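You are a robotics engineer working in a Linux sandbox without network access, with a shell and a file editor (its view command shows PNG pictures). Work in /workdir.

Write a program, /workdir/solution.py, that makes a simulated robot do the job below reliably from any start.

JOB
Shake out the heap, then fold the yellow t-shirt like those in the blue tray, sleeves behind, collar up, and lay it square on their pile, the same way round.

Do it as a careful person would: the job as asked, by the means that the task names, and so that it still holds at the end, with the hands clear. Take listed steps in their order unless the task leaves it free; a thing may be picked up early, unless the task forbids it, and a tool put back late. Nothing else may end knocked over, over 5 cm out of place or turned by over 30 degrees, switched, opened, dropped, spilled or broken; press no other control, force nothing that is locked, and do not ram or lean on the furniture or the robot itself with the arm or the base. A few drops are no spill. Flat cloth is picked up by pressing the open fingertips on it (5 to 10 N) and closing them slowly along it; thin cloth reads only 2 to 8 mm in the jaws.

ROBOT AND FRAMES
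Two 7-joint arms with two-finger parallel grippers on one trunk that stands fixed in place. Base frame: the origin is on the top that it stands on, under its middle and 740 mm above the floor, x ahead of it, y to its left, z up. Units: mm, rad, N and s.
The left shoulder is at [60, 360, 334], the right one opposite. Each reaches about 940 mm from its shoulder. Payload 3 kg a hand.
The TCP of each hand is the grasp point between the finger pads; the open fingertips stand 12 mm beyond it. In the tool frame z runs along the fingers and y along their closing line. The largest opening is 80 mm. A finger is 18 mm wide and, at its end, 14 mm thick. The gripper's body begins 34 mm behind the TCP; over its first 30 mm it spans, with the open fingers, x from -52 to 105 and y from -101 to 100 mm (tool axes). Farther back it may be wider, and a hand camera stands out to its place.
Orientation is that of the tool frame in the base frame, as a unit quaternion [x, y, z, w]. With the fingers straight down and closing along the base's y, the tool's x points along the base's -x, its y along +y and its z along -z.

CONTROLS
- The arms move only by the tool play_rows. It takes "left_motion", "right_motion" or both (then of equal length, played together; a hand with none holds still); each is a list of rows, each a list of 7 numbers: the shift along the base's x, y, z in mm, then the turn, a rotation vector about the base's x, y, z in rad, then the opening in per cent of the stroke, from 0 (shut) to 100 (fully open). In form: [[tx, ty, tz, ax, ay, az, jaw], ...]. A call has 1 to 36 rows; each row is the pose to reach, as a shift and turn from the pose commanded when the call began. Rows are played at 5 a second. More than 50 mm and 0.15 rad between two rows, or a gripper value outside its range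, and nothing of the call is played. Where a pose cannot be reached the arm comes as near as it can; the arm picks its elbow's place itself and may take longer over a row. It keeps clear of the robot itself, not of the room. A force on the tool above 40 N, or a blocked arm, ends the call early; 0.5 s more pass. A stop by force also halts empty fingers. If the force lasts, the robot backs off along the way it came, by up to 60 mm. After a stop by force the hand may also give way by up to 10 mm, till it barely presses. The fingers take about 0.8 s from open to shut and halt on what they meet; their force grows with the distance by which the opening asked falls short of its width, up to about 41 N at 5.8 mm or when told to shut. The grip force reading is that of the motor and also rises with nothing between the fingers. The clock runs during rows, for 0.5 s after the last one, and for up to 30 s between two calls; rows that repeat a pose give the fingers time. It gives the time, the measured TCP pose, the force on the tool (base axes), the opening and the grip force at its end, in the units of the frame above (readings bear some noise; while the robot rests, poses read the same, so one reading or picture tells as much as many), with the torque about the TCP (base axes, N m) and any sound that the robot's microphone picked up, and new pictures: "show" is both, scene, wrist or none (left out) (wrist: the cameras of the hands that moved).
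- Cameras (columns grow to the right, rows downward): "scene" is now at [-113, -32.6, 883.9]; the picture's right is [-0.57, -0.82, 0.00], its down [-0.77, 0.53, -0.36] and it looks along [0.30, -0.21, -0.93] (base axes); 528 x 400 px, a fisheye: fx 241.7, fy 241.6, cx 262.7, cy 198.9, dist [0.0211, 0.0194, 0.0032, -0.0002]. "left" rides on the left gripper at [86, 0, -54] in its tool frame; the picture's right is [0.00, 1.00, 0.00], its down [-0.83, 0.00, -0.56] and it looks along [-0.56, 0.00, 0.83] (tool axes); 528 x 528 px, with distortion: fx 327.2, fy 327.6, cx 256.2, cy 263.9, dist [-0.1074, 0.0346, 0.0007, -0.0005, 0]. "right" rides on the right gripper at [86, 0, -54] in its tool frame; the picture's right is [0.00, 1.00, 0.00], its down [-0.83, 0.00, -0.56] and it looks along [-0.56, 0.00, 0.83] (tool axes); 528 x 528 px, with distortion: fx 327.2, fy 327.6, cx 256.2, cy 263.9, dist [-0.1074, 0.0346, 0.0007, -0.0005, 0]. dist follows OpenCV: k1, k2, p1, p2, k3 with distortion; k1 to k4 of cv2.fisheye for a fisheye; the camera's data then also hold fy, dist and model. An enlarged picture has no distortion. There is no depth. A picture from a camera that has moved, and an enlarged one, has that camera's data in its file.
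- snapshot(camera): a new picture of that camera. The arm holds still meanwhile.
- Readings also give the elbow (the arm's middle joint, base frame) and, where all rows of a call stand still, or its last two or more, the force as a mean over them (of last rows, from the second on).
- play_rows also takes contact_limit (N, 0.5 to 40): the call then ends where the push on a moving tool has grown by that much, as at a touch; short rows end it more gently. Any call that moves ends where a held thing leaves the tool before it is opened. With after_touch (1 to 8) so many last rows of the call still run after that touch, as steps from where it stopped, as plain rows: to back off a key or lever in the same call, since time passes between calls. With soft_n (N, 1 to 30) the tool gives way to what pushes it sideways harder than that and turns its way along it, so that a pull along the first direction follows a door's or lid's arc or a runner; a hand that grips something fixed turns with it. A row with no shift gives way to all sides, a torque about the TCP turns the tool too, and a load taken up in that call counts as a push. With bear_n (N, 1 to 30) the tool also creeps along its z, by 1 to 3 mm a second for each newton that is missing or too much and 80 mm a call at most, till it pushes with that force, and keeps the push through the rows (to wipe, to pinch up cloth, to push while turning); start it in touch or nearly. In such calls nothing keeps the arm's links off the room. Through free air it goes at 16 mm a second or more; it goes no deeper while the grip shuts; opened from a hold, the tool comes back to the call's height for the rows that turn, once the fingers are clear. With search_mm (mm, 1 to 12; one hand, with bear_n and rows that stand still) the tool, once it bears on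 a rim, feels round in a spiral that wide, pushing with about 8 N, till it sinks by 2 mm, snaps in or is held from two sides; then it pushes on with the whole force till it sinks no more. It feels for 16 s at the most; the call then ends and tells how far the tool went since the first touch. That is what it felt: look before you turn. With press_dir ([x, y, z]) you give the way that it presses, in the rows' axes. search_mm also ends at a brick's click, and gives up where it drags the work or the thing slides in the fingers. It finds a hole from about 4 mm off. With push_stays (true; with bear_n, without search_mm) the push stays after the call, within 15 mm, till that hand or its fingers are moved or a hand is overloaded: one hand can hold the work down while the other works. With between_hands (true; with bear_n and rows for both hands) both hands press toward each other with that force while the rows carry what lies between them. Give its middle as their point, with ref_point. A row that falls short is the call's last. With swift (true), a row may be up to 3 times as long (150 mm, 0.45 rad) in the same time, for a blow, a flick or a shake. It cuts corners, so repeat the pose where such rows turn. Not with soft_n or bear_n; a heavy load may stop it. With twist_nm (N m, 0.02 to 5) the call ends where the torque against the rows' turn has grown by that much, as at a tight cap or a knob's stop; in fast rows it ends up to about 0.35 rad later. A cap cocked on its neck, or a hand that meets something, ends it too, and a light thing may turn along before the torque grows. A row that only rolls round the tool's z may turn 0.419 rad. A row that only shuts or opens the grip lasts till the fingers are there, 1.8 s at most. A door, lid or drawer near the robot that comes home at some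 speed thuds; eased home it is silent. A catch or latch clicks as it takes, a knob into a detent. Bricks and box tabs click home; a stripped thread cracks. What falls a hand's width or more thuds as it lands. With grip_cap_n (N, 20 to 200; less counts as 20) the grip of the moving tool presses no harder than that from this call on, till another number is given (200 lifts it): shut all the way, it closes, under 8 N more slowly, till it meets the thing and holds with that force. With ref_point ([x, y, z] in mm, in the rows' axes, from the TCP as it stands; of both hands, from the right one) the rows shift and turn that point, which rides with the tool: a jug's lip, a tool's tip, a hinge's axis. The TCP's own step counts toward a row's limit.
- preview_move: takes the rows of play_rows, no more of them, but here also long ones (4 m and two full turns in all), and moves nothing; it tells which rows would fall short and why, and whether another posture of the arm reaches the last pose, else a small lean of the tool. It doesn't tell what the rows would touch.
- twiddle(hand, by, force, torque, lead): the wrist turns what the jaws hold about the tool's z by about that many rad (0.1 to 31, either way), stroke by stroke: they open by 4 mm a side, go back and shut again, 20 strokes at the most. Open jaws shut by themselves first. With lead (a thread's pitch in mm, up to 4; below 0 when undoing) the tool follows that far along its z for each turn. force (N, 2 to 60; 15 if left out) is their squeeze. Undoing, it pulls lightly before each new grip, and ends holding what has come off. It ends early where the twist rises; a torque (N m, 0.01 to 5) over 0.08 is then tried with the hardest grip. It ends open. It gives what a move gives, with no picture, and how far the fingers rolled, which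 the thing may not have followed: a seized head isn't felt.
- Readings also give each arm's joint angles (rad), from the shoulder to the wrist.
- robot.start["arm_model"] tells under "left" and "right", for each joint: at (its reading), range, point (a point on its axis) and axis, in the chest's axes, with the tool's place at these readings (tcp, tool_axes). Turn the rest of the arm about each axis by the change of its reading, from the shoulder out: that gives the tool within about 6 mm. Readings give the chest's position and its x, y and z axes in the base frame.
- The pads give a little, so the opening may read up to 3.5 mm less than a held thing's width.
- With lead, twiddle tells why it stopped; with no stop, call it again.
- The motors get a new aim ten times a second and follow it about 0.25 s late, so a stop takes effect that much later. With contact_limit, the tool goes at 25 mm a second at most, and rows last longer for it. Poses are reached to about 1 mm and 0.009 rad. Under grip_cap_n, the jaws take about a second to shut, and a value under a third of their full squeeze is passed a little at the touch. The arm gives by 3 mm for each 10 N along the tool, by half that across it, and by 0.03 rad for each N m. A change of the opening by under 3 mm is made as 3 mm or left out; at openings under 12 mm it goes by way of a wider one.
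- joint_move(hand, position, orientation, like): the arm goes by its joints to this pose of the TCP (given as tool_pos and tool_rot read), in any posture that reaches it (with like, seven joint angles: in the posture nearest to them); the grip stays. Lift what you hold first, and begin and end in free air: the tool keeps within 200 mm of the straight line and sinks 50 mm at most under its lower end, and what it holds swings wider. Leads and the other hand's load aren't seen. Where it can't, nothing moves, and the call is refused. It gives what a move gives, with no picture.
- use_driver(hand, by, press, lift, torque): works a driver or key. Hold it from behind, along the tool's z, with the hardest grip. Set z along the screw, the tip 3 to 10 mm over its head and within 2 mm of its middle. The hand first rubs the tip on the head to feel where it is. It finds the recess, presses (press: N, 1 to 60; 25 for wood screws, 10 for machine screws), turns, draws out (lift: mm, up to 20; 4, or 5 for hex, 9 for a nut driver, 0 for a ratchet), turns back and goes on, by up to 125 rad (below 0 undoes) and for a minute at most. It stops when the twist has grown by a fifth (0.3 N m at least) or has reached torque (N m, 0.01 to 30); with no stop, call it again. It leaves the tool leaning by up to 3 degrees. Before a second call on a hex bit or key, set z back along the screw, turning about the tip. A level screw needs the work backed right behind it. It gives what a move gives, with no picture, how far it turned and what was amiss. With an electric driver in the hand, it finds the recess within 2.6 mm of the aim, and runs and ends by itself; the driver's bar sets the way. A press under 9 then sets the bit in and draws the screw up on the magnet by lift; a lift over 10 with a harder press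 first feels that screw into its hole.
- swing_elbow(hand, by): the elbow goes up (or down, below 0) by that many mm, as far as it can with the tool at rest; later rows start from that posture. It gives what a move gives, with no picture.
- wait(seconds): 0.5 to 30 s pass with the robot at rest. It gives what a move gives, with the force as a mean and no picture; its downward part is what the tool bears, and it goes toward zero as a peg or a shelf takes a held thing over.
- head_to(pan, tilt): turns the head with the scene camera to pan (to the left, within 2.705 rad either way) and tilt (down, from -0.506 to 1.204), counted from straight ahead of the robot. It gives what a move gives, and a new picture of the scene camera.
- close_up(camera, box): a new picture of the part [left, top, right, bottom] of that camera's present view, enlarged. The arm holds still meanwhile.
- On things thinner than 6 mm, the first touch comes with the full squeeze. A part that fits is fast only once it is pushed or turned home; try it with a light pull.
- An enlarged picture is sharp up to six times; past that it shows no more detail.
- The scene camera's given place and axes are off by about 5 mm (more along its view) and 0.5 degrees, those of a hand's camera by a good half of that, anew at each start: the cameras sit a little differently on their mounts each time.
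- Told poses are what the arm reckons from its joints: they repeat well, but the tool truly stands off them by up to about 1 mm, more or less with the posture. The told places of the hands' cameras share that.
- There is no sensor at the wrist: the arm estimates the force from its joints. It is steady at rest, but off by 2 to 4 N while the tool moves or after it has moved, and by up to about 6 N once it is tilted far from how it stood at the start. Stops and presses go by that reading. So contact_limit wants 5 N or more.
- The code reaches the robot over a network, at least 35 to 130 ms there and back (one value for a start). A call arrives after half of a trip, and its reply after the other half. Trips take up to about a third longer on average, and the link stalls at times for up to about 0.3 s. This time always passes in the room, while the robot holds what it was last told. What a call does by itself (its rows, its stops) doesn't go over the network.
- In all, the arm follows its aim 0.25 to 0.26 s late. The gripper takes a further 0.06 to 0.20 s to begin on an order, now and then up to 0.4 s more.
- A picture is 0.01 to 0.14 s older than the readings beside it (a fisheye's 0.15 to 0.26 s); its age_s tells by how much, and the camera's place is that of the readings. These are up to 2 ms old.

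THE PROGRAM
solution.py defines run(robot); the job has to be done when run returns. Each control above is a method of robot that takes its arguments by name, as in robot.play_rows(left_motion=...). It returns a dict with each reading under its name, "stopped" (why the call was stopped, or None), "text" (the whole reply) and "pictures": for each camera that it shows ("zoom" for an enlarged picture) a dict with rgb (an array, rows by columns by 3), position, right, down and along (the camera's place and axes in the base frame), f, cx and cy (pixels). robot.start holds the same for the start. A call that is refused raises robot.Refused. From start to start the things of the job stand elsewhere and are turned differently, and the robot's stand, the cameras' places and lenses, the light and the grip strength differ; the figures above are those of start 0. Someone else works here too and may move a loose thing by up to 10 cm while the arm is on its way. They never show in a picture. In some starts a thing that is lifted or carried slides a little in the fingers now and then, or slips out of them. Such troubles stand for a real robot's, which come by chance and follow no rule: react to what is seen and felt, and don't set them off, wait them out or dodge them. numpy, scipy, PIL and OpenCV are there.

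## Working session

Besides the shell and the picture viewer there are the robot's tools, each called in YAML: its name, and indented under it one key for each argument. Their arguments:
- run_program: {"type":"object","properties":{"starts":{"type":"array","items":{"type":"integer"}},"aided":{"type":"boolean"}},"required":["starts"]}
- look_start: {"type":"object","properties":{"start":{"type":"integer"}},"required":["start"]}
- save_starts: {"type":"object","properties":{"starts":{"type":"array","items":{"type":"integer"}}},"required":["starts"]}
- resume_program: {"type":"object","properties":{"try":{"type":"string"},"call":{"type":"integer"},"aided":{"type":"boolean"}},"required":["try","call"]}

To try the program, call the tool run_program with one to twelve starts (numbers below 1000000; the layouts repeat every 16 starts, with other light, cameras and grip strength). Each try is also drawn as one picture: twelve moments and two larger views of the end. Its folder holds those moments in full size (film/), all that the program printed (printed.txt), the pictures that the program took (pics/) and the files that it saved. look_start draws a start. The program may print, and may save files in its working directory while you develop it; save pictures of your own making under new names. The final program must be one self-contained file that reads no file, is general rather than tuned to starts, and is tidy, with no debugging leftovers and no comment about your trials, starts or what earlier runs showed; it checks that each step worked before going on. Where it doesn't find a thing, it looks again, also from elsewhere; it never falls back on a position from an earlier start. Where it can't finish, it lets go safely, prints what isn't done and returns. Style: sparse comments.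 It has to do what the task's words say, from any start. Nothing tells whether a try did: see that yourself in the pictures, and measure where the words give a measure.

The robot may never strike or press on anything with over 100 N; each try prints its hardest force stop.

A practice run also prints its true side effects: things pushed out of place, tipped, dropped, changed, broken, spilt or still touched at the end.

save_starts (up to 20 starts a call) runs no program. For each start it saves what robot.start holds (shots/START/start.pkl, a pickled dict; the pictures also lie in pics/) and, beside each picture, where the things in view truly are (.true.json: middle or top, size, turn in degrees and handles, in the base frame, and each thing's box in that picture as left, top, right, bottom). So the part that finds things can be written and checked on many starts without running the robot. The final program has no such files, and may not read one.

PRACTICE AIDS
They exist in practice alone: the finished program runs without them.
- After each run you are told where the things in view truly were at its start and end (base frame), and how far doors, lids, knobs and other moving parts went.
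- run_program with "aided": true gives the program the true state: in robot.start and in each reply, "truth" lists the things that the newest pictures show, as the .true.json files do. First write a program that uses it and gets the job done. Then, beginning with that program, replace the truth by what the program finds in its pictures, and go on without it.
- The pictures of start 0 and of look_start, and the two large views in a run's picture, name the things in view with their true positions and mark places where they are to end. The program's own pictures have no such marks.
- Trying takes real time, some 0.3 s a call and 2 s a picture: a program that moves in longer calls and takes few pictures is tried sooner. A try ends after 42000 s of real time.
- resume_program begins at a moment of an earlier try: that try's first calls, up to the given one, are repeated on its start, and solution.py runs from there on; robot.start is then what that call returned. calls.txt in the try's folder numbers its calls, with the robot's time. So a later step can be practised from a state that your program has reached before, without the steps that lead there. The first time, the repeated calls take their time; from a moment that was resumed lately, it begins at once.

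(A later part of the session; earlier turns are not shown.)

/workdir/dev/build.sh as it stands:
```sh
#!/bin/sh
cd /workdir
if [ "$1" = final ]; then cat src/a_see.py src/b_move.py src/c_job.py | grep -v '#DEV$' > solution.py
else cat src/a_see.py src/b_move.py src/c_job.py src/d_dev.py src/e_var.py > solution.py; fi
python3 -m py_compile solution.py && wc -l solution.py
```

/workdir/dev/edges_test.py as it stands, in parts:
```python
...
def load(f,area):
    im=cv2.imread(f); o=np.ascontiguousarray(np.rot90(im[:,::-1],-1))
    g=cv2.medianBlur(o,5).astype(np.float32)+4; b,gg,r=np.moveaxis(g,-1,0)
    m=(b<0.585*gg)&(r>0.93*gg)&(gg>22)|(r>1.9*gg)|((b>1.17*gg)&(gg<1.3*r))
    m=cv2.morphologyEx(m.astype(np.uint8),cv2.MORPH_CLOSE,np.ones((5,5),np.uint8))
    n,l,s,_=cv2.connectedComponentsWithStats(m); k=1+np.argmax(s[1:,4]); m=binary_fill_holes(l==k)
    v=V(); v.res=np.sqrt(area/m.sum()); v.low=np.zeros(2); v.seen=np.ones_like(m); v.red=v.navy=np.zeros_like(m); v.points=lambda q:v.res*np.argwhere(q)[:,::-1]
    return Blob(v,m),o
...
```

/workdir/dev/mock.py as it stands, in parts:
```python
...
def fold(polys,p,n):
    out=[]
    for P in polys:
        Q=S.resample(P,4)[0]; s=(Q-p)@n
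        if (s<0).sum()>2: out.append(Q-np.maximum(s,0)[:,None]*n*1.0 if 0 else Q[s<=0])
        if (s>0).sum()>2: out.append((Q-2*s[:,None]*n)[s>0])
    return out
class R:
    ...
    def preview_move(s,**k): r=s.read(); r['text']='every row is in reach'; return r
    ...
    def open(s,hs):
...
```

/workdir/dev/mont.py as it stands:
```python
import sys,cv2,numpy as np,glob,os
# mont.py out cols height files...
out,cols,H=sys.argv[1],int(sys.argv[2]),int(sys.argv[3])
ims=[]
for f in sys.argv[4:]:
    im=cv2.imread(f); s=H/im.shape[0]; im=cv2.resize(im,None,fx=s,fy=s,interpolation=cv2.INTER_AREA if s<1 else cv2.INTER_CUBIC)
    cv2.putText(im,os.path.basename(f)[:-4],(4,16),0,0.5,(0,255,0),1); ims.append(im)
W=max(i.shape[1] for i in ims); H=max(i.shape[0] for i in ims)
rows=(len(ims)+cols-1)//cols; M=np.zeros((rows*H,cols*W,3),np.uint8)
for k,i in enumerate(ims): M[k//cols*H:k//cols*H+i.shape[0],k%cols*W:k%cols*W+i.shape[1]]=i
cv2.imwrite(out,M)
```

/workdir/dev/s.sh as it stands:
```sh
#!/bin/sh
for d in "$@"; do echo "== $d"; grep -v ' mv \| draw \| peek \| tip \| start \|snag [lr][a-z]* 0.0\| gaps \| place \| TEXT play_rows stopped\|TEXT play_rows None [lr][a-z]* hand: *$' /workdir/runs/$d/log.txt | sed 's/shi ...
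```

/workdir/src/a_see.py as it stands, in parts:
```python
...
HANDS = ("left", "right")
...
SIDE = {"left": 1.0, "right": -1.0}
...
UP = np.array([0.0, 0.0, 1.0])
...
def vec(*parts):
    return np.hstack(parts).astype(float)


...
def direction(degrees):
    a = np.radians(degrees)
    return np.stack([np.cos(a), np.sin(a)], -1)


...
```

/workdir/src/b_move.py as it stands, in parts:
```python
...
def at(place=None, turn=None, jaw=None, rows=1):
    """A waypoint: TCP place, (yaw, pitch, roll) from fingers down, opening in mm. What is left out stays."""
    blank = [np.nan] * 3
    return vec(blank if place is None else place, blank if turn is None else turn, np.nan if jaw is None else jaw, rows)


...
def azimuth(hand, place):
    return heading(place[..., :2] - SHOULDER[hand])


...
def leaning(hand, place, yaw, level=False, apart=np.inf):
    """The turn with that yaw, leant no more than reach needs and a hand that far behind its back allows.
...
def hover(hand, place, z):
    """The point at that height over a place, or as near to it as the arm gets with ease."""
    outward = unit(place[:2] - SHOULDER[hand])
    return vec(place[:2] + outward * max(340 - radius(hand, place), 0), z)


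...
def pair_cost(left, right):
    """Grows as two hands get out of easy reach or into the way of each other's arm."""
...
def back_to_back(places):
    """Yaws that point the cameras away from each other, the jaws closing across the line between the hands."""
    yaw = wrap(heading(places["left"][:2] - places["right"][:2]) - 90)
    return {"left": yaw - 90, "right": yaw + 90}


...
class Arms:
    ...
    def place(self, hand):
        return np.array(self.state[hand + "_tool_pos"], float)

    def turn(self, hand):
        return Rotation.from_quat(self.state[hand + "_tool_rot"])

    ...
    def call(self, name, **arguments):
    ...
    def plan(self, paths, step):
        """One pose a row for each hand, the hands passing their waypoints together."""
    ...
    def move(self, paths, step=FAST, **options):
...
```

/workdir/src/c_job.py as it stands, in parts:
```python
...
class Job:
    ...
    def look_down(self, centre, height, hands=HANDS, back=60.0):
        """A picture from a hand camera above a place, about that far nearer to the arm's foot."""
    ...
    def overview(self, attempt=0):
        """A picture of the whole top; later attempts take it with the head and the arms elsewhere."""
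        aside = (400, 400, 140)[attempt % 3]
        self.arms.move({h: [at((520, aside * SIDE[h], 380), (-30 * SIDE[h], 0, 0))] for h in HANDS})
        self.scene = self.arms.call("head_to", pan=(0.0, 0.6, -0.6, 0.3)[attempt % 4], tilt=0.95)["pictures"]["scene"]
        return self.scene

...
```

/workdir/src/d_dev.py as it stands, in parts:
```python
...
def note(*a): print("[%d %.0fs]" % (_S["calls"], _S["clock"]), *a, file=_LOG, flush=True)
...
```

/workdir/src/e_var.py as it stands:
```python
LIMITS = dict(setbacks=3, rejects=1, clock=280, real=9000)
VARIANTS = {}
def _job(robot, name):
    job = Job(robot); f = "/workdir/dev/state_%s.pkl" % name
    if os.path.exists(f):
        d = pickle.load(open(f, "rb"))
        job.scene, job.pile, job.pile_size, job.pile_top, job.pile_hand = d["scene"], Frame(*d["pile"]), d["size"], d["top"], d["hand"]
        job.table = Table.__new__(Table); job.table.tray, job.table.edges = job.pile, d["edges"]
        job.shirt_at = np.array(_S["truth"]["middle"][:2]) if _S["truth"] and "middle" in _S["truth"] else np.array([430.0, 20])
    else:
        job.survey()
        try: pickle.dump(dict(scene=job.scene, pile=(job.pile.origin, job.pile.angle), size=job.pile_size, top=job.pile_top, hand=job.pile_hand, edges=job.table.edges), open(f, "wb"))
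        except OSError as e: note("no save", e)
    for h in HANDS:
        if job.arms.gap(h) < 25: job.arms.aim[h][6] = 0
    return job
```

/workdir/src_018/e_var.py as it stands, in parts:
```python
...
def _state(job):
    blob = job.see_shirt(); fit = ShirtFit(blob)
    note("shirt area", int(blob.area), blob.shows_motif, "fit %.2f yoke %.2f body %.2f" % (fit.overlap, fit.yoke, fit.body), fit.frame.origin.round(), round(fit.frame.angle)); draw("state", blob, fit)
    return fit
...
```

View /workdir/view/m.png

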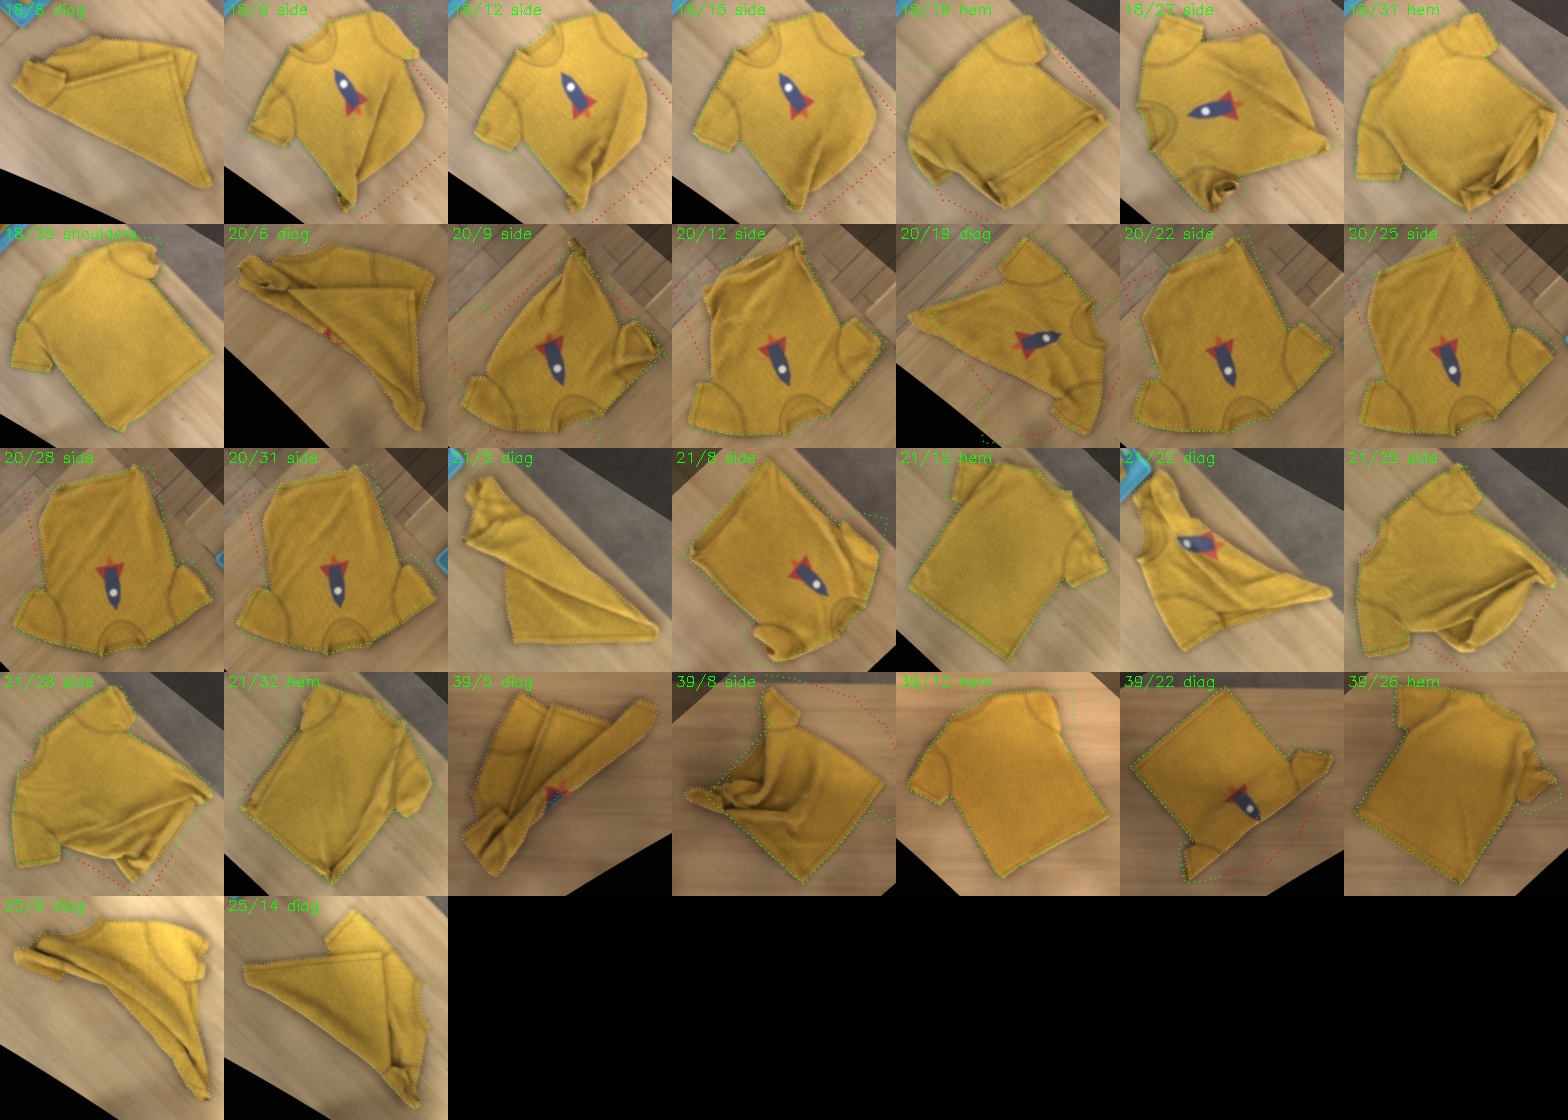

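View /workdir/view/m2.png

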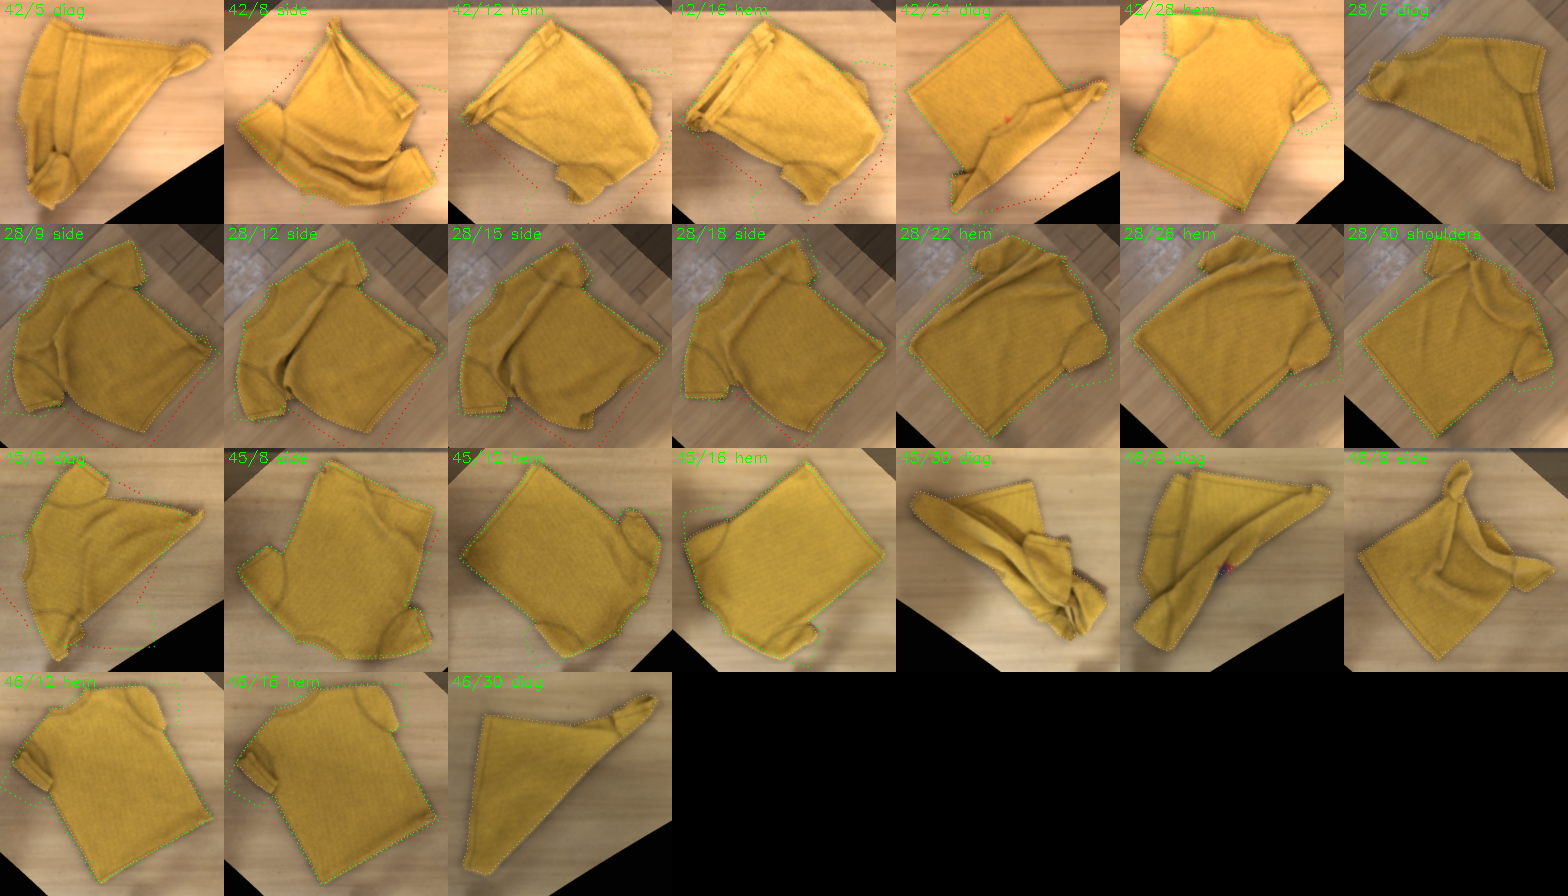

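```bash
cd /workdir; ls runs/008_start12 runs/010_start12 runs/012_start10 | tr '\n' ' '; cat dev/states.py; grep -v ' mv ' runs/010_start12/log.txt | cut -c1-150 | head -40
```

```text
runs/008_start12: calls.txt d01_pile.png d02_pile.png d03_state.png d04_tip.png d05_tip.png d06_hang.png d07_caught.png d08_tip.png d09_tip.png d10_hang.png d11_caught.png d12_held.png d13_state.png d14_shoulders.png d15_pinch.png d16_held.png d17_face.png d18_state.png d19_side.png d20_setback.png d21_state.png d22_side.png d23_setback.png film.png log.txt printed.txt solution.py  runs/010_start12: calls.txt d01_state.png d02_tip.png d03_tip.png d04_hang.png d05_caught.png d06_tip.png d07_tip.png d08_hang.png d09_caught.png d10_tip.png d11_tip.png d12_hang.png d13_caught.png d14_held.png d15_state.png d16_shoulders.png d17_pinch.png d18_pinch.png d19_face.png d20_held.png d21_state.png d22_pinch.png d23_tip.png d24_tip.png d25_hang.png d26_caught.png d27_tip.png d28_tip.png d29_hang.png d30_caught.png d31_held.png d32_state.png d33_shoulders.png d34_pinch.png d35_pinch.png d36_face.png d37_held.png d38_state.png d39_side.png d40_pinch.png d41_pinch.png d42_over.png d43_side.png d44_pinch.png d45_pinch.png d46_setback.png d47_state.png d48_shoulders.png film.png log.txt printed.txt solution.py  runs/012_start10: calls.txt film.png log.txt printed.txt solution.py import glob,re,os,pickle,numpy as np,cv2
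out=[]
for d in sorted(glob.glob('/workdir/runs/0*')):
    if not os.path.exists(d+'/log.txt'): continue
    L=open(d+'/log.txt').read().split('\n')
    for i,l in enumerate(L):
        m=re.search(r'shirt area (\d+) (\w+)',l)
        if m and i+1<len(L):
            k=re.search(r'draw (\d+) state (.*)',L[i+1])
            if not k: continue
            f='%s/d%02d_state.png'%(d,int(k[1]))
            if os.path.exists(f) and int(m[1])>40000: out.append((f,int(m[1]),m[2]=='True',k[2]))
pickle.dump(out,open('/workdir/dev/states.pkl','wb')); print(len(out))
big=[o for o in out if o[1]>110000]; print(len(big))
os.system('python3 /workdir/dev/mont.py /workdir/view/m.png 9 200 '+' '.join(o[0] for o in big[:63]))
[0 0s] start 12 {'w': 24, 'over': -4, 'zrel': 34, 'sweep': 0, 'cross': 'collar', 'cw': 36, 'czrel': 27, 'csweep': 35, 'carry': 'fold', 'kw': 36, 'grip
[6 7s] pile [ 350. -476.] 46 [183. 222.] top 41.2 rays 17
[6 7s] edges [(-44, 477), (44, 546), (-48, 454)]
[8 9s] shirt area 28580 False None
[8 9s] draw 1 state [[405.0, -104.0, 2.0], [358.0, -141.0, 1.0], [327.0, -196.0, 1.0], [367.0, -50.0, 1.0]] [312.0, -141.0, 22.0] 96.0 0.2
[13 22s] draw 2 tip [[525.0, 68.0, 360.0], [570.0, 16.0, 453.0], [620.0, 52.0, 636.0], [568.0, -13.0, 457.0]] [636.0, 47.0, 689.0] 761.0 0.11
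[15 23s] draw 3 tip [[546.0, 85.0, 359.0], [585.0, 32.0, 452.0], [625.0, 52.0, 638.0], [580.0, -1.0, 455.0]] [638.0, 46.0, 692.0] 761.0 0.09
[15 23s] tip [551.  32. 371.]
[16 23s] peek 4 hang [[547.0, 85.0, 359.0], [584.0, 31.0, 452.0], [625.0, 52.0, 638.0], [578.0, -2.0, 455.0]] [638.0, 45.0, 692.0] 761.0
[21 29s] draw 6 tip [[541.0, 82.0, 359.0], [581.0, 30.0, 452.0], [625.0, 52.0, 638.0], [577.0, -3.0, 455.0]] [638.0, 45.0, 691.0] 761.0 0.1
[23 30s] draw 7 tip [[541.0, 82.0, 359.0], [581.0, 29.0, 452.0], [624.0, 51.0, 638.0], [576.0, -3.0, 456.0]] [638.0, 45.0, 692.0] 761.0 0.1
[23 30s] tip [552.  69. 381.]
[24 30s] peek 8 hang [[541.0, 80.0, 359.0], [580.0, 28.0, 452.0], [624.0, 51.0, 638.0], [575.0, -4.0, 456.0]] [637.0, 45.0, 691.0] 761.0
[30 42s] draw 10 tip [[540.0, -79.0, 728.0], [601.0, -162.0, 487.0], [610.0, -83.0, 265.0], [600.0, -32.0, 442.0]] [525.0, -10.0, 334.0] 758.0 0.11
[32 44s] draw 11 tip [[539.0, -79.0, 728.0], [635.0, -104.0, 476.0], [611.0, -58.0, 264.0], [578.0, -20.0, 440.0]] [513.0, 4.0, 336.0] 757.0 0.11
[32 44s] tip [ 556. -156.  312.]
[33 44s] peek 12 hang [[539.0, -79.0, 728.0], [630.0, -84.0, 472.0], [610.0, -49.0, 265.0], [579.0, -14.0, 441.0]] [511.0, 12.0, 337.0] 757.0
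[35 49s] length 437
[36 52s] place [300. 120.] 150 cost 919
[39 55s] peek 14 held [[455.0, -243.0, 390.0], [585.0, -74.0, 161.0], [703.0, 170.0, 390.0], [559.0, -84.0, 110.0]] [667.0, 103.0, 263.0] 423.0
[43 64s] shirt area 73948 False fit 0.85 yoke 0.74 body 0.16
[43 64s] draw 15 state [[177.0, -86.0, 2.0], [471.0, -13.0, 15.0], [437.0, 327.0, 10.0], [501.0, -50.0, 4.0]] [476.0, 214.0, 2.0] 48.0 0.5
[43 64s] draw 16 shoulders [[177.0, -86.0, 2.0], [471.0, -13.0, 15.0], [437.0, 327.0, 10.0], [501.0, -50.0, 4.0]] [476.0, 214.0, 2.0] 48.0 0.5
[49 74s] draw 19 face [[531.0, -136.0, 103.0], [559.0, 106.0, 171.0], [599.0, 113.0, 413.0], [539.0, -223.0, 433.0]] [574.0, 9.0, 401.0] 473.0 0.16
[49 74s] place [520. -80.] -50 cost 9392
[52 79s] peek 20 held [[163.0, 131.0, 66.0], [347.0, 312.0, 122.0], [392.0, 246.0, 368.0], [108.0, 65.0, 405.0]] [306.0, 193.0, 363.0] 439.0
[56 86s] shirt area 104740 False fit 0.88 yoke 0.37 body 0.41
[56 86s] draw 21 state [[169.0, 100.0, 3.0], [388.0, 228.0, 10.0], [607.0, -56.0, 4.0], [337.0, -214.0, 8.0]] [523.0, -77.0, 2.0] 39.0 0.7
[61 96s] draw 23 tip [[534.0, 42.0, 279.0], [569.0, -20.0, 407.0], [605.0, 25.0, 746.0], [609.0, 14.0, 364.0]] [627.0, 62.0, 613.0] 753.0 0.08
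[63 98s] draw 24 tip [[526.0, 44.0, 280.0], [562.0, -19.0, 407.0], [605.0, 26.0, 746.0], [599.0, 15.0, 364.0]] [624.0, 64.0, 612.0] 753.0 0.08
[63 98s] tip [531.  66. 310.]
[64 98s] peek 25 hang [[526.0, 44.0, 280.0], [563.0, -19.0, 407.0], [604.0, 25.0, 746.0], [600.0, 15.0, 364.0]] [624.0, 64.0, 613.0] 753.0
[70 108s] draw 27 tip [[532.0, -101.0, 746.0], [518.0, -83.0, 488.0], [542.0, 34.0, 280.0], [561.0, -133.0, 440.0]] [578.0, -46.0, 352.0] 765.0 0.12
[72 110s] draw 28 tip [[532.0, -100.0, 745.0], [523.0, -75.0, 486.0], [563.0, -5.0, 273.0], [561.0, -132.0, 439.0]] [597.0, -81.0, 351.0] 764.0 0.1
[72 110s] tip [553.  20. 296.]
[73 110s] peek 29 hang [[532.0, -100.0, 745.0], [520.0, -76.0, 486.0], [561.0, -6.0, 273.0], [558.0, -132.0, 439.0]] [595.0, -81.0, 351.0] 764.0
[75 113s] length 453
[76 116s] place [300. 120.] 150 cost 1163
[79 119s] peek 31 held [[470.0, -261.0, 413.0], [531.0, -85.0, 158.0], [674.0, 153.0, 365.0], [520.0, -187.0, 78.0]] [642.0, 32.0, 135.0] 413.0
[83 127s] shirt area 107376 False fit 0.92 yoke 0.95 body 0.31
```

```bash
cd /workdir; python3 - <<'E'
import glob,re,os,cv2,numpy as np
ims=[];H=224
for d in sorted(glob.glob('runs/00[5-9]*')+glob.glob('runs/01[0-2]*')):
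    if not os.path.exists(d+'/log.txt'): continue
    pend=None
    for l in open(d+'/log.txt'):
        m=re.search(r'draw (\d+) shoulders',l)
        if m: pend=int(m[1])
        if 'SETBACK' in l: pend=None
        m=re.search(r'draw (\d+) state',l)
        if m and pend:
            fs=[f'{d}/d{pend:02d}_shoulders.png',f'{d}/d{int(m[1]):02d}_state.png']; pend=None
            if all(map(os.path.exists,fs)):
                for f in fs:
                    im=cv2.resize(cv2.imread(f),(H,H),interpolation=cv2.INTER_AREA); cv2.putText(im,f[6:].replace('start','').replace('.png',''),(3,14),0,.45,(0,255,0),1); ims.append(im)
print(len(ims)); ims=ims[-48:]; cols=8
rows=(len(ims)+cols-1)//cols; M=np.zeros((rows*H,cols*H,3),np.uint8)
for k,i in enumerate(ims): M[k//cols*H:k//cols*H+H,k%cols*H:k%cols*H+H]=i
cv2.imwrite('view/m.png',M)
E
```

```text
44
```

View /workdir/view/m.png

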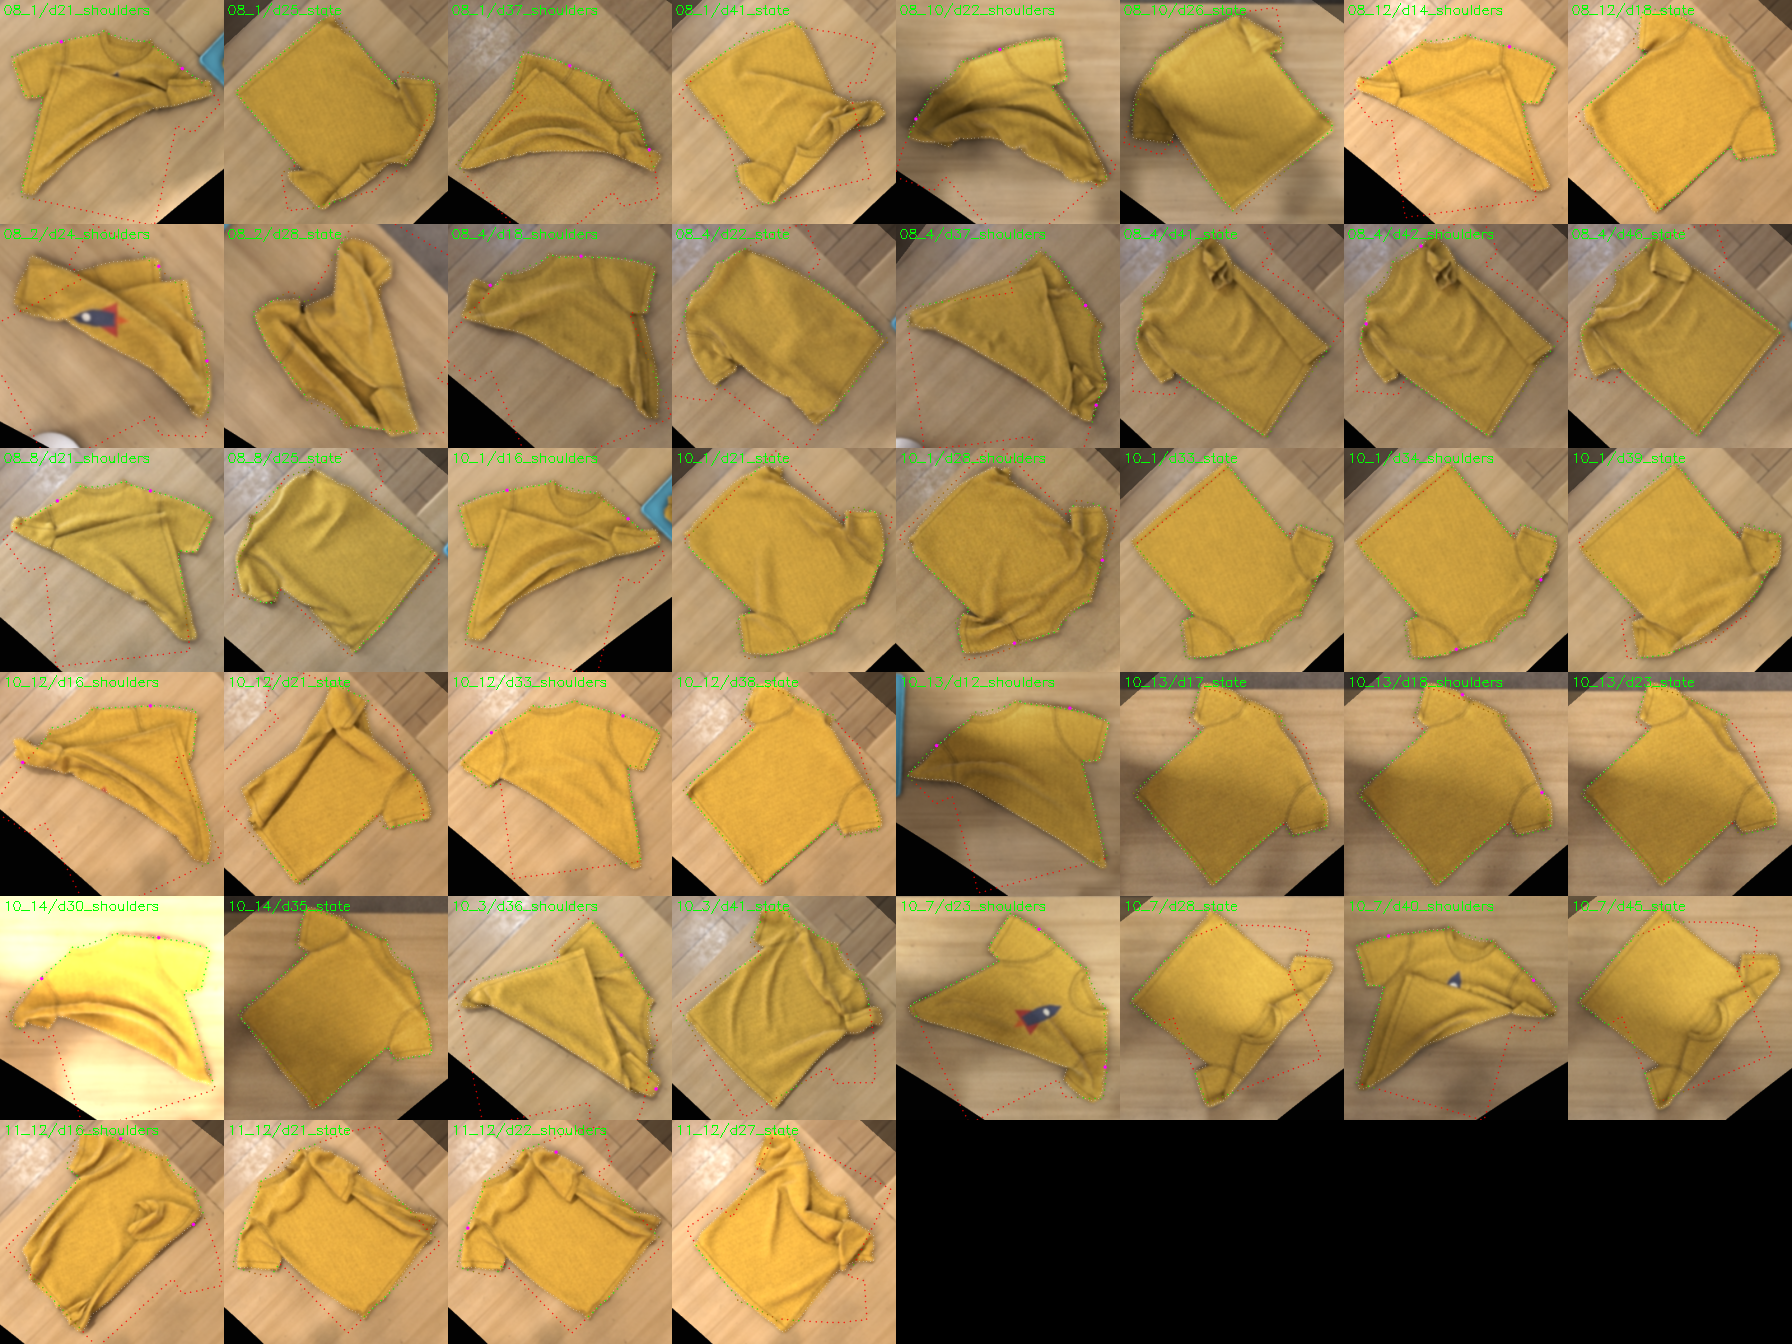

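```bash
cd /workdir; for s in 18 20 39 24 25 42 45 46; do echo "== $s"; grep -A1 "out of reach, appr" runs/019_start$s/log.txt | grep -v '^--' | sed 's/TEXT play_rows None //; s/hand out of reach, approached as far as the arm can: row [0-9]* //; s/| hardest.*//; s/F\[[^]]*\] g[0-9.]* //g; s/, /,/g' | cut -c1-200 | head -8; done; grep -B3 -A2 -m1 "hardest press" runs/019_start25/log.txt | cut -c1-250
```

```text
== 18
[107 184s]   left (row 5: the arm would meet the other arm; short by 25.0 mm and 0.0 rad)
[107 184s]   mv 3890 l [171,62,83] q[-0.2,0.4,1.3,2.7,-0.6,0.8,0.6] e(-143,-42) r [299,-119,94] q[-0.9,0.4,1.5,2.8,-0.9,0.6,-0.7] e(-70,46)
== 20
[74 117s]   left (row 2: the arm would meet the robot's body; short by 12.0 mm and 0.0 rad)
[74 117s]   mv 2657 l [154,-135,492] q[2.9,0.9,-2.0,1.8,0.8,1.7,0.1] e(38,-130) r [329,-296,484] q[-0.1,-0.5,0.2,2.2,0.0,2.0,-2.4] e(48,-23)
== 39
[86 148s]   left (row 15: the arm would meet the other arm; short by 27.0 mm and 0.0 rad)
[86 148s]   mv 2810 l [235,6,55] q[0.2,0.3,0.7,2.7,-0.8,0.3,0.6] e(-168,-91) r [289,-114,31] q[0.9,0.2,-0.0,2.8,0.2,0.2,-1.4] e(-154,-117)
[90 152s]   left (row 1: the arm would meet the other arm; short by 18.0 mm and 0.0 rad)
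[90 152s]   mv 2913 l [235,7,112] q[-0.1,0.1,1.2,2.7,-0.2,0.4,0.2] e(-97,-68)
[151 258s]   left (row 6: the arm would meet the other arm; short by 13.0 mm and 0.035 rad)
[151 258s]   mv 4881 l [615,-78,116] q[-0.0,1.2,1.1,1.3,-1.0,1.4,-1.0] e(-266,-67) r [542,-198,111] q[0.3,0.3,0.1,2.3,0.2,0.6,-0.8] e(-149,-46)
== 24
[90 154s]   right (row 6: the arm would meet the other arm; short by 32.0 mm and 0.0 rad)
[90 154s]   mv 3205 l [423,214,171] q[2.5,0.3,-2.1,2.7,0.6,0.6,-2.5] e(-62,-99) r [277,40,161] q[0.5,0.0,0.5,2.5,-0.1,0.6,0.7] e(-93,-80)
[114 190s]   right (row 6: the arm would meet the other arm; short by 27.0 mm and 0.0 rad)
[114 190s]   mv 3658 l [426,220,172] q[2.4,0.4,-2.0,2.7,0.7,0.7,-2.6] e(-68,-112) r [274,44,159] q[0.6,0.1,0.4,2.5,-0.1,0.6,0.7] e(-95,-82)
== 25
[49 75s]   left (row 5: the arm would meet the other arm; short by 15.0 mm and 0.052 rad) 
[49 75s]   mv 1863 l [218,111,249] q[-0.1,-0.8,1.1,2.6,0.5,1.4,0.4] e(82,-84) r [497,83,257] q[0.7,0.3,0.1,1.9,-0.0,1.0,-2.2] e(-171,-114)
[99 155s]   left (row 2: the arm would meet the other arm; short by 15.0 mm and 0.035 rad) 
[99 155s]   mv 3715 l [200,80,112] q[-0.3,-0.7,1.6,2.8,0.9,1.0,0.4] e(24,-133) r [463,79,126] q[0.8,0.4,0.1,2.1,-0.0,0.6,-2.3] e(-205,-145)
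[103 159s]   left (row 1: the arm would meet the other arm; short by 89.0 mm and 0.0 rad) 
[103 159s]   mv 3793 l [201,80,115] q[-0.3,-0.7,1.6,2.7,0.9,1.0,0.4] e(22,-136)
[105 160s]   left (row 1: the arm would meet the other arm; short by 25.0 mm and 0.035 rad) 
[105 160s]   mv 3798 l [225,94,132] q[-0.3,-0.7,1.5,2.8,0.8,1.0,0.3] e(22,-132) r [469,25,220] q[0.7,0.2,0.0,2.2,0.0,0.8,-2.1] e(-134,-90)
== 42
[84 136s]   right (row 2: joint 1 at its end (1 is at the shoulder); short by 62.0 mm and 0.0 rad)
[84 136s]   mv 3022 l [597,288,473] q[0.1,-0.1,-0.0,1.8,-0.0,1.4,-0.9] e(-48,-8) r [713,-16,508] q[2.9,-0.9,-1.6,1.1,-1.1,1.5,-1.2] e(-191,-10)
[152 246s]   left (row 6: the arm would meet the other arm; short by 21.0 mm and 0.052 rad)
[152 246s]   mv 5023 l [631,-46,121] q[-0.2,1.4,1.4,1.3,-1.3,1.5,-0.9] e(-247,-27) r [565,-187,110] q[1.0,0.4,-0.6,2.2,0.5,0.8,-1.1] e(-202,-132)
[162 256s]   left (row 6: the arm would meet the other arm; short by 14.0 mm and 0.035 rad)
[162 256s]   mv 5054 l [631,-52,116] q[-0.2,1.4,1.4,1.3,-1.3,1.5,-0.9] e(-251,-33) r [567,-187,110] q[0.8,0.4,-0.4,2.2,0.4,0.7,-1.1] e(-191,-106)
[172 268s]   left (row 6: the arm would meet the other arm; short by 6.0 mm and 0.017 rad)
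[172 268s]   mv 5088 l [632,-58,113] q[-0.1,1.4,1.4,1.3,-1.3,1.5,-0.9] e(-258,-41) r [569,-187,110] q[0.6,0.4,-0.3,2.2,0.3,0.7,-1.0] e(-184,-91)
== 45
[92 160s]   left (row 7: the arm would meet the robot's body; short by 77.0 mm and 0.0 rad)
[92 160s]   mv 3211 l [361,204,110] q[1.7,-0.4,-1.5,2.9,-0.9,0.3,-1.4] e(8,107) r [235,143,43] q[2.1,0.8,-0.8,2.2,0.7,0.6,0.1] e(-112,-248)
[102 174s]   left (row 7: the arm would meet the robot's body; short by 73.0 mm and 0.0 rad)
[102 174s]   mv 3254 l [361,203,108] q[1.7,-0.4,-1.6,2.9,-0.9,0.3,-1.4] e(1,99) r [236,141,44] q[2.1,0.8,-0.8,2.2,0.7,0.6,0.1] e(-113,-247)
[112 190s]   left (row 7: the arm would meet the robot's body; short by 65.0 mm and 0.0 rad)
[112 190s]   mv 3297 l [357,205,101] q[1.8,-0.3,-1.6,2.9,-0.8,0.2,-1.4] e(-12,81) r [235,143,43] q[2.2,0.8,-0.8,2.2,0.8,0.6,0.0] e(-111,-248)
[161 270s]   left (row 2: the arm would meet the other arm; short by 35.0 mm and 0.0 rad)
[161 270s]   mv 4797 l [163,-125,505] q[0.8,-0.2,0.5,1.8,0.1,1.5,0.6] e(2,-27) r [370,-335,485] q[2.8,0.5,-2.8,2.1,0.1,2.0,-2.6] e(11,-52)
== 46
[101 179s]   left (row 3: joint 1 at its end (1 is at the shoulder); short by 58.0 mm and 0.087 rad)
[101 179s]   mv 3655 l [282,-53,163] q[2.9,-1.1,-1.6,2.3,-1.3,1.5,1.0] e(-207,1) r [520,-400,380] q[-2.1,0.6,2.2,2.2,-0.5,1.3,-0.2] e(113,154)
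[113 193s]   left (row 3: joint 1 at its end (1 is at the shoulder); short by 63.0 mm and 0.087 rad)
[113 193s]   mv 3691 l [274,-54,170] q[2.9,-1.0,-1.6,2.3,-1.2,1.5,0.9] e(-202,-3) r [520,-401,380] q[-2.1,0.6,2.2,2.2,-0.5,1.3,-0.2] e(113,155)
[125 207s]   left (row 3: joint 1 at its end (1 is at the shoulder); short by 61.0 mm and 0.087 rad)
[125 207s]   mv 3731 l [273,-56,168] q[2.9,-1.0,-1.6,2.3,-1.2,1.4,0.9] e(-203,-3) r [520,-400,380] q[-2.1,0.6,2.1,2.2,-0.5,1.3,-0.2] e(113,155)
[164 263s]   left (row 8: the arm would meet the other arm; short by 59.0 mm and 0.035 rad)
[164 263s]   mv 4879 l [275,77,168] q[1.2,-0.3,-0.3,2.8,-0.0,0.6,0.7] e(-3,18) r [488,-55,158] q[-1.3,-0.6,2.0,2.2,0.7,0.8,-2.5] e(-169,-212)
[45 67s] draw 6 state cent=[409,174,11] corn=[[492,19,9],[549,242,2],[457,413,2],[176,16,8]] own_=[[176,16,8],[455,43,2],[464,413,12],[499,36,1]] neck=[517,286,2] top_=46
[45 67s] draw 7 edge cent=[409,174,11] corn=[[492,19,9],[549,242,2],[457,413,2],[176,16,8]] own_=[[176,16,8],[455,43,2],[464,413,12],[499,36,1]] neck=[517,286,2] top_=46
[46 71s]   mv 1706 l [195, 30, 21] F[0, 0, -1] g35.2 q[-0.6, -0.8, 2.1, 2.6, 1.4, 0.7, 0.2] e(-31,-202) r [492, 30, 21] F[2, -1, -1] g35.2 q[0.6, 0.6, 0.1, 2.1, -0.0, 0.4, -2.4] e(-251,-153)
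[47 72s]   TEXT play_rows stopped in row 5 (left hand): the arm was blocked (forearm on the robot's body); the commanded pose is now the measured one the left forearm leant on something, up to 35 N | hardest press of base, trunk or arm so far: 34 N
[47 72s]   mv 1753 l [196, 29, 16] F[0, 0, 0] g24.8 q[-0.6, -0.8, 2.1, 2.6, 1.4, 0.7, 0.2] e(-33,-206) r [493, 30, 14] F[2, 0, -2] g26.8 q[0.6, 0.6, 0.1, 2.1, -0.0, 0.4, -2.4] e(-253,-153)
[48 74s]   TEXT play_rows None hardest press of base, trunk or arm so far: 34 N
```

```bash
cd /workdir; python3 - <<'E'
import re
for s in (46,24):
  for h in 'lr':
    out=[]
    for l in open(f'runs/019_start{s}/log.txt'):
        m=re.search(r'^\[(\d+) .* mv .* '+h+r' (\[[^]]*\]) F\S+ \S+ \S+ g\S+ q(\[[^]]*\])',l)
        if m and int(m[1])<66:
            p=eval(m[2]); q=eval(m[3]); out.append('%s:%d,%d,%d(%.1f %.1f %.1f)'%(m[1],*p,*q[:3]))
    print(s,h,' '.join(out[::2]))
E
python3 -c "
import pickle,numpy as np
m=pickle.load(open('/workdir/shots/0/start.pkl','rb'))['arm_model']
for k,v in m['left'].items(): print(k,np.round(v,2).tolist())
print(m.keys(), np.round(m['right']['point'],0).tolist())"; grep -h -m3 "preview" runs/01[0-9]*/calls.txt | head -3 | cut -c1-200
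```

```text
46 l 1:519,402,380(-0.3 -0.3 0.2) 5:480,692,354(-0.3 0.1 -0.3) 8:422,386,539(-0.1 -0.3 0.0) 12:380,381,62(0.1 0.1 -0.1) 19:575,142,470(0.3 -0.2 -0.1) 21:670,175,340(0.1 0.6 -0.2) 26:582,-102,304(0.4 0.5 0.1) 28:440,157,390(0.2 -0.4 0.2) 31:195,-48,25(0.7 0.4 0.4) 35:520,400,380(-0.0 -0.3 -0.1) 38:206,-34,17(0.8 0.4 0.3) 40:540,162,506(0.5 -0.2 -0.2) 42:386,334,501(0.6 -0.4 -0.4) 45:663,3,95(0.7 0.8 -0.2) 50:454,249,22(2.5 -0.6 -2.4) 52:461,241,19(2.4 -0.6 -2.4) 55:549,276,488(1.3 -0.4 -1.0) 58:187,67,24(1.6 0.3 -0.3) 62:426,27,544(1.5 0.1 -0.8) 65:201,72,15(1.6 0.3 -0.4)
46 r 1:520,-400,380(0.2 -0.3 -0.3) 5:520,-400,380(0.2 -0.3 -0.3) 8:520,-400,380(0.2 -0.3 -0.3) 13:670,-175,340(0.3 0.7 -0.5) 18:563,35,387(0.7 0.2 -0.3) 21:556,-70,740(0.4 -0.2 0.0) 28:729,-186,392(0.3 0.4 -0.1) 31:484,-392,24(0.1 0.4 -0.1) 35:461,-120,544(0.3 -0.1 0.2) 38:510,-110,14(0.4 0.6 0.1) 40:540,-161,505(0.0 -0.2 0.3) 42:140,127,500(0.1 -0.5 1.0) 45:417,-203,94(-0.4 0.1 0.8) 50:228,77,21(-1.1 -0.6 2.4) 52:235,66,22(-1.1 -0.6 2.4) 55:695,22,490(0.2 0.5 0.5) 58:332,-187,24(0.2 0.3 0.3) 62:520,-401,381(-0.6 -0.3 0.4) 65:344,-168,15(0.1 0.4 0.2)
24 l 1:519,400,380(0.4 -0.3 -0.4) 5:520,400,380(0.4 -0.3 -0.4) 10:322,-93,152(0.8 0.2 0.2) 12:555,70,740(0.5 -0.2 -0.1) 19:575,137,470(0.6 -0.2 -0.3) 22:534,95,340(0.5 0.1 -0.4) 26:540,216,506(0.5 -0.2 -0.2) 28:704,60,390(0.5 0.5 -0.1) 31:459,264,93(0.5 0.1 -0.2) 36:483,241,22(0.4 0.4 -0.1) 38:471,242,24(0.4 0.4 -0.1) 40:364,351,500(0.6 -0.5 -0.4) 43:641,22,25(0.7 0.8 -0.2) 47:396,68,543(1.1 -0.1 -0.4) 50:212,87,16(1.3 0.3 -0.2) 52:540,162,505(1.3 -0.3 -0.8) 54:368,355,500(1.3 -0.8 -0.8) 57:644,25,93(2.8 -1.2 -2.0) 62:491,232,17(2.2 -0.9 -2.1) 64:478,224,20(2.2 -0.9 -2.1)
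24 r 1:521,-399,380(-0.2 -0.3 0.1) 5:477,-429,348(-0.2 -0.1 0.1) 10:520,-400,380(-0.1 -0.3 0.0) 14:562,-95,397(0.1 0.0 -0.0) 18:575,-138,519(0.2 -0.3 0.1) 26:539,-216,505(0.0 -0.2 0.2) 28:427,-271,390(-0.1 -0.4 0.3) 31:190,-46,93(0.2 0.0 1.0) 36:473,-69,20(0.3 0.5 0.3) 38:460,-69,20(0.3 0.5 0.3) 40:123,148,500(0.1 -0.4 1.1) 43:399,-182,23(-0.1 0.4 0.5) 47:520,-400,380(-0.6 -0.3 0.5) 50:395,-171,15(0.4 0.4 0.0) 52:540,-162,504(-0.1 -0.2 0.4) 54:118,144,499(-0.0 -0.6 1.1) 57:396,-183,94(-0.6 0.2 1.0) 62:635,15,16(0.1 1.1 0.7) 64:621,8,20(0.0 1.0 0.7)
at [-0.2, -0.38, 0.02, 2.5, 0.01, 1.02, -0.19]
range [[-2.86, 2.86], [-1.73, 1.73], [-2.86, 2.86], [0.1, 3.04], [-2.86, 2.86], [-0.58, 3.12], [-3.65, 2.08]]
point [[60.0, 360.0, 0.0], [60.0, 360.0, 0.0], [-54.7, 336.6, 293.5], [20.6, 350.6, 324.1], [384.8, 420.1, 194.3], [384.8, 420.1, 194.3], [471.0, 436.7, 87.2]]
axis [[0.0, 0.0, -1.0], [-0.2, 0.98, 0.0], [0.36, 0.07, -0.93], [-0.19, 0.98, 0.01], [-0.84, -0.16, 0.52], [-0.19, 0.98, 0.0], [0.0, 0.0, 1.0]]
9 9.3 s preview_move
9 8.5 s preview_move
9 9.2 s preview_moveTraceback (most recent call last):
  File "<string>", line 4, in <module>
    for k,v in m['left'].items(): print(k,np.round(v,2).tolist())
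                                          ~~~~~~~~^^^^^
    return _wrapfunc(a, 'round', decimals=decimals, out=out)
    return _wrapit(obj, method, *args, **kwds)
    result = getattr(arr, method)(*args, **kwds)
numpy._core._exceptions._UFuncOutputCastingError: Cannot cast ufunc 'multiply' output from dtype('float64') to dtype('bool') with casting rule 'same_kind'
```

```bash
cd /workdir
cp src/e_var.py src/e_var_base.py
cat >> src/e_var.py <<'E'
LIMITS.update(clock=2000)
def dev_main(robot):
    import json
    job = Job(robot); a = job.arms
    def q(h): return np.round(a.state[h + "_joint angles"], 2).tolist()
    def untwist(h):
        j = np.array(a.state[h + "_joint angles"]); p = a.place(h); t0 = _S["clock"]; before = q(h)
        like = [-np.radians(azimuth(h, p)), 0, 0, j[3], 0, j[5], j[6]]
        try: a.call("joint_move", hand=h, position=p.tolist(), orientation=a.turn(h).as_quat().tolist(), like=[float(x) for x in like])
        except Setback as e: note("refused", e)
        note("untwist", h, before, "->", q(h), "dt %.1f" % (_S["clock"] - t0), (a.place(h) - p).round(1))
    job.overview()
    for k in range(3):
        for pl, pr in (((150, -130, 490), (370, -335, 490)), ((640, 25, 300), (400, -185, 300)), ((368, 355, 500), (130, 144, 500))):
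            P2 = dict(left=np.array(pl, float), right=np.array(pr, float)); y = back_to_back(P2)
            with suppress(Setback): a.move({h: [at(P2[h], leaning(h, P2[h], y[h]))] for h in HANDS})
            with suppress(Setback): job.look_down(np.array([430.0, 20]), 620)
            if k: [untwist(h) for h in HANDS]
    job.overview(); [untwist(h) for h in HANDS]
    rng = np.random.default_rng(_S["calls"] + int(a.place("left")[0])); out = open("pv.jsonl", "w"); n = 0
    while n < 700:
        c = np.array([rng.uniform(180, 700), rng.uniform(-300, 300)]); ang = rng.uniform(0, 180); apart = rng.choice([140, 140, 290])
        P2 = {h: vec(c + SIDE[h] * apart / 2 * direction(ang), 17) for h in HANDS}
        if pair_cost(P2["left"][:2], P2["right"][:2]) > 9000: continue
        y = back_to_back(P2)
        for dp in ((0, -8, -15) if apart < 200 else (0,)):
            paths = {}
            for h in HANDS:
                t = leaning(h, P2[h], y[h], True, apart); t[1] = min(t[1], dp) if dp else t[1]
                out_ = SIDE[h] * direction(ang) * max(300 - apart, 0) / 2
                paths[h] = [at(hover(h, P2[h] + vec(out_, 0), 200), t, 36), at(P2[h] + 40 * UP), at(P2[h], rows=2)]
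            rows = {k: r[:36] for k, r in a.rows(a.plan(paths, 140.0)).items()}
            try: text = a.robot.r.preview_move(**rows)["text"]
            except a.robot.Refused as e: text = "REFUSED " + str(e)
            print(json.dumps(dict(l=P2["left"].tolist(), r=P2["right"].tolist(), dp=dp, apart=float(apart), n=len(rows["left_motion"]), text=text[:500])), file=out, flush=True); n += 1
E
dev/build.sh
```

```text
1352 solution.py
```

run_program:
  starts: [10]
  aided: true

```text
start 10: the program ran to its end; ended at 170 s after 745 calls; force stops 0; side effects: none; picture: runs/020_start10/film.png
truly, at the start (base frame, mm): yellow t-shirt middle [364.0, 270.0, 31.0], its own corners (two of the hem, then the upper outer ends) [[325.0, 289.0, 2.0], [385.0, 294.0, 1.0], [441.0, 322.0, 1.0], [327.0, 223.0, 1.0]], the middle of its top edge [422.0, 267.0, 22.0], 20% lying open; folded yellow t-shirt middle [509.0, 543.0, 35.0], turned 93.0 degrees; folded yellow t-shirt middle [497.0, 537.0, 14.0], turned 91.0 degrees; shirt tray middle [512.0, 538.0, 6.0], turned 92.0 degrees
truly, at the end (base frame, mm): yellow t-shirt middle [364.0, 270.0, 31.0], its own corners (two of the hem, then the upper outer ends) [[325.0, 289.0, 2.0], [385.0, 294.0, 1.0], [441.0, 322.0, 1.0], [327.0, 223.0, 1.0]], the middle of its top edge [422.0, 267.0, 22.0], 20% lying open; folded yellow t-shirt middle [509.0, 543.0, 35.0], turned 93.0 degrees; folded yellow t-shirt middle [497.0, 537.0, 14.0], turned 91.0 degrees; shirt tray middle [512.0, 538.0, 6.0], turned 92.0 degrees
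```

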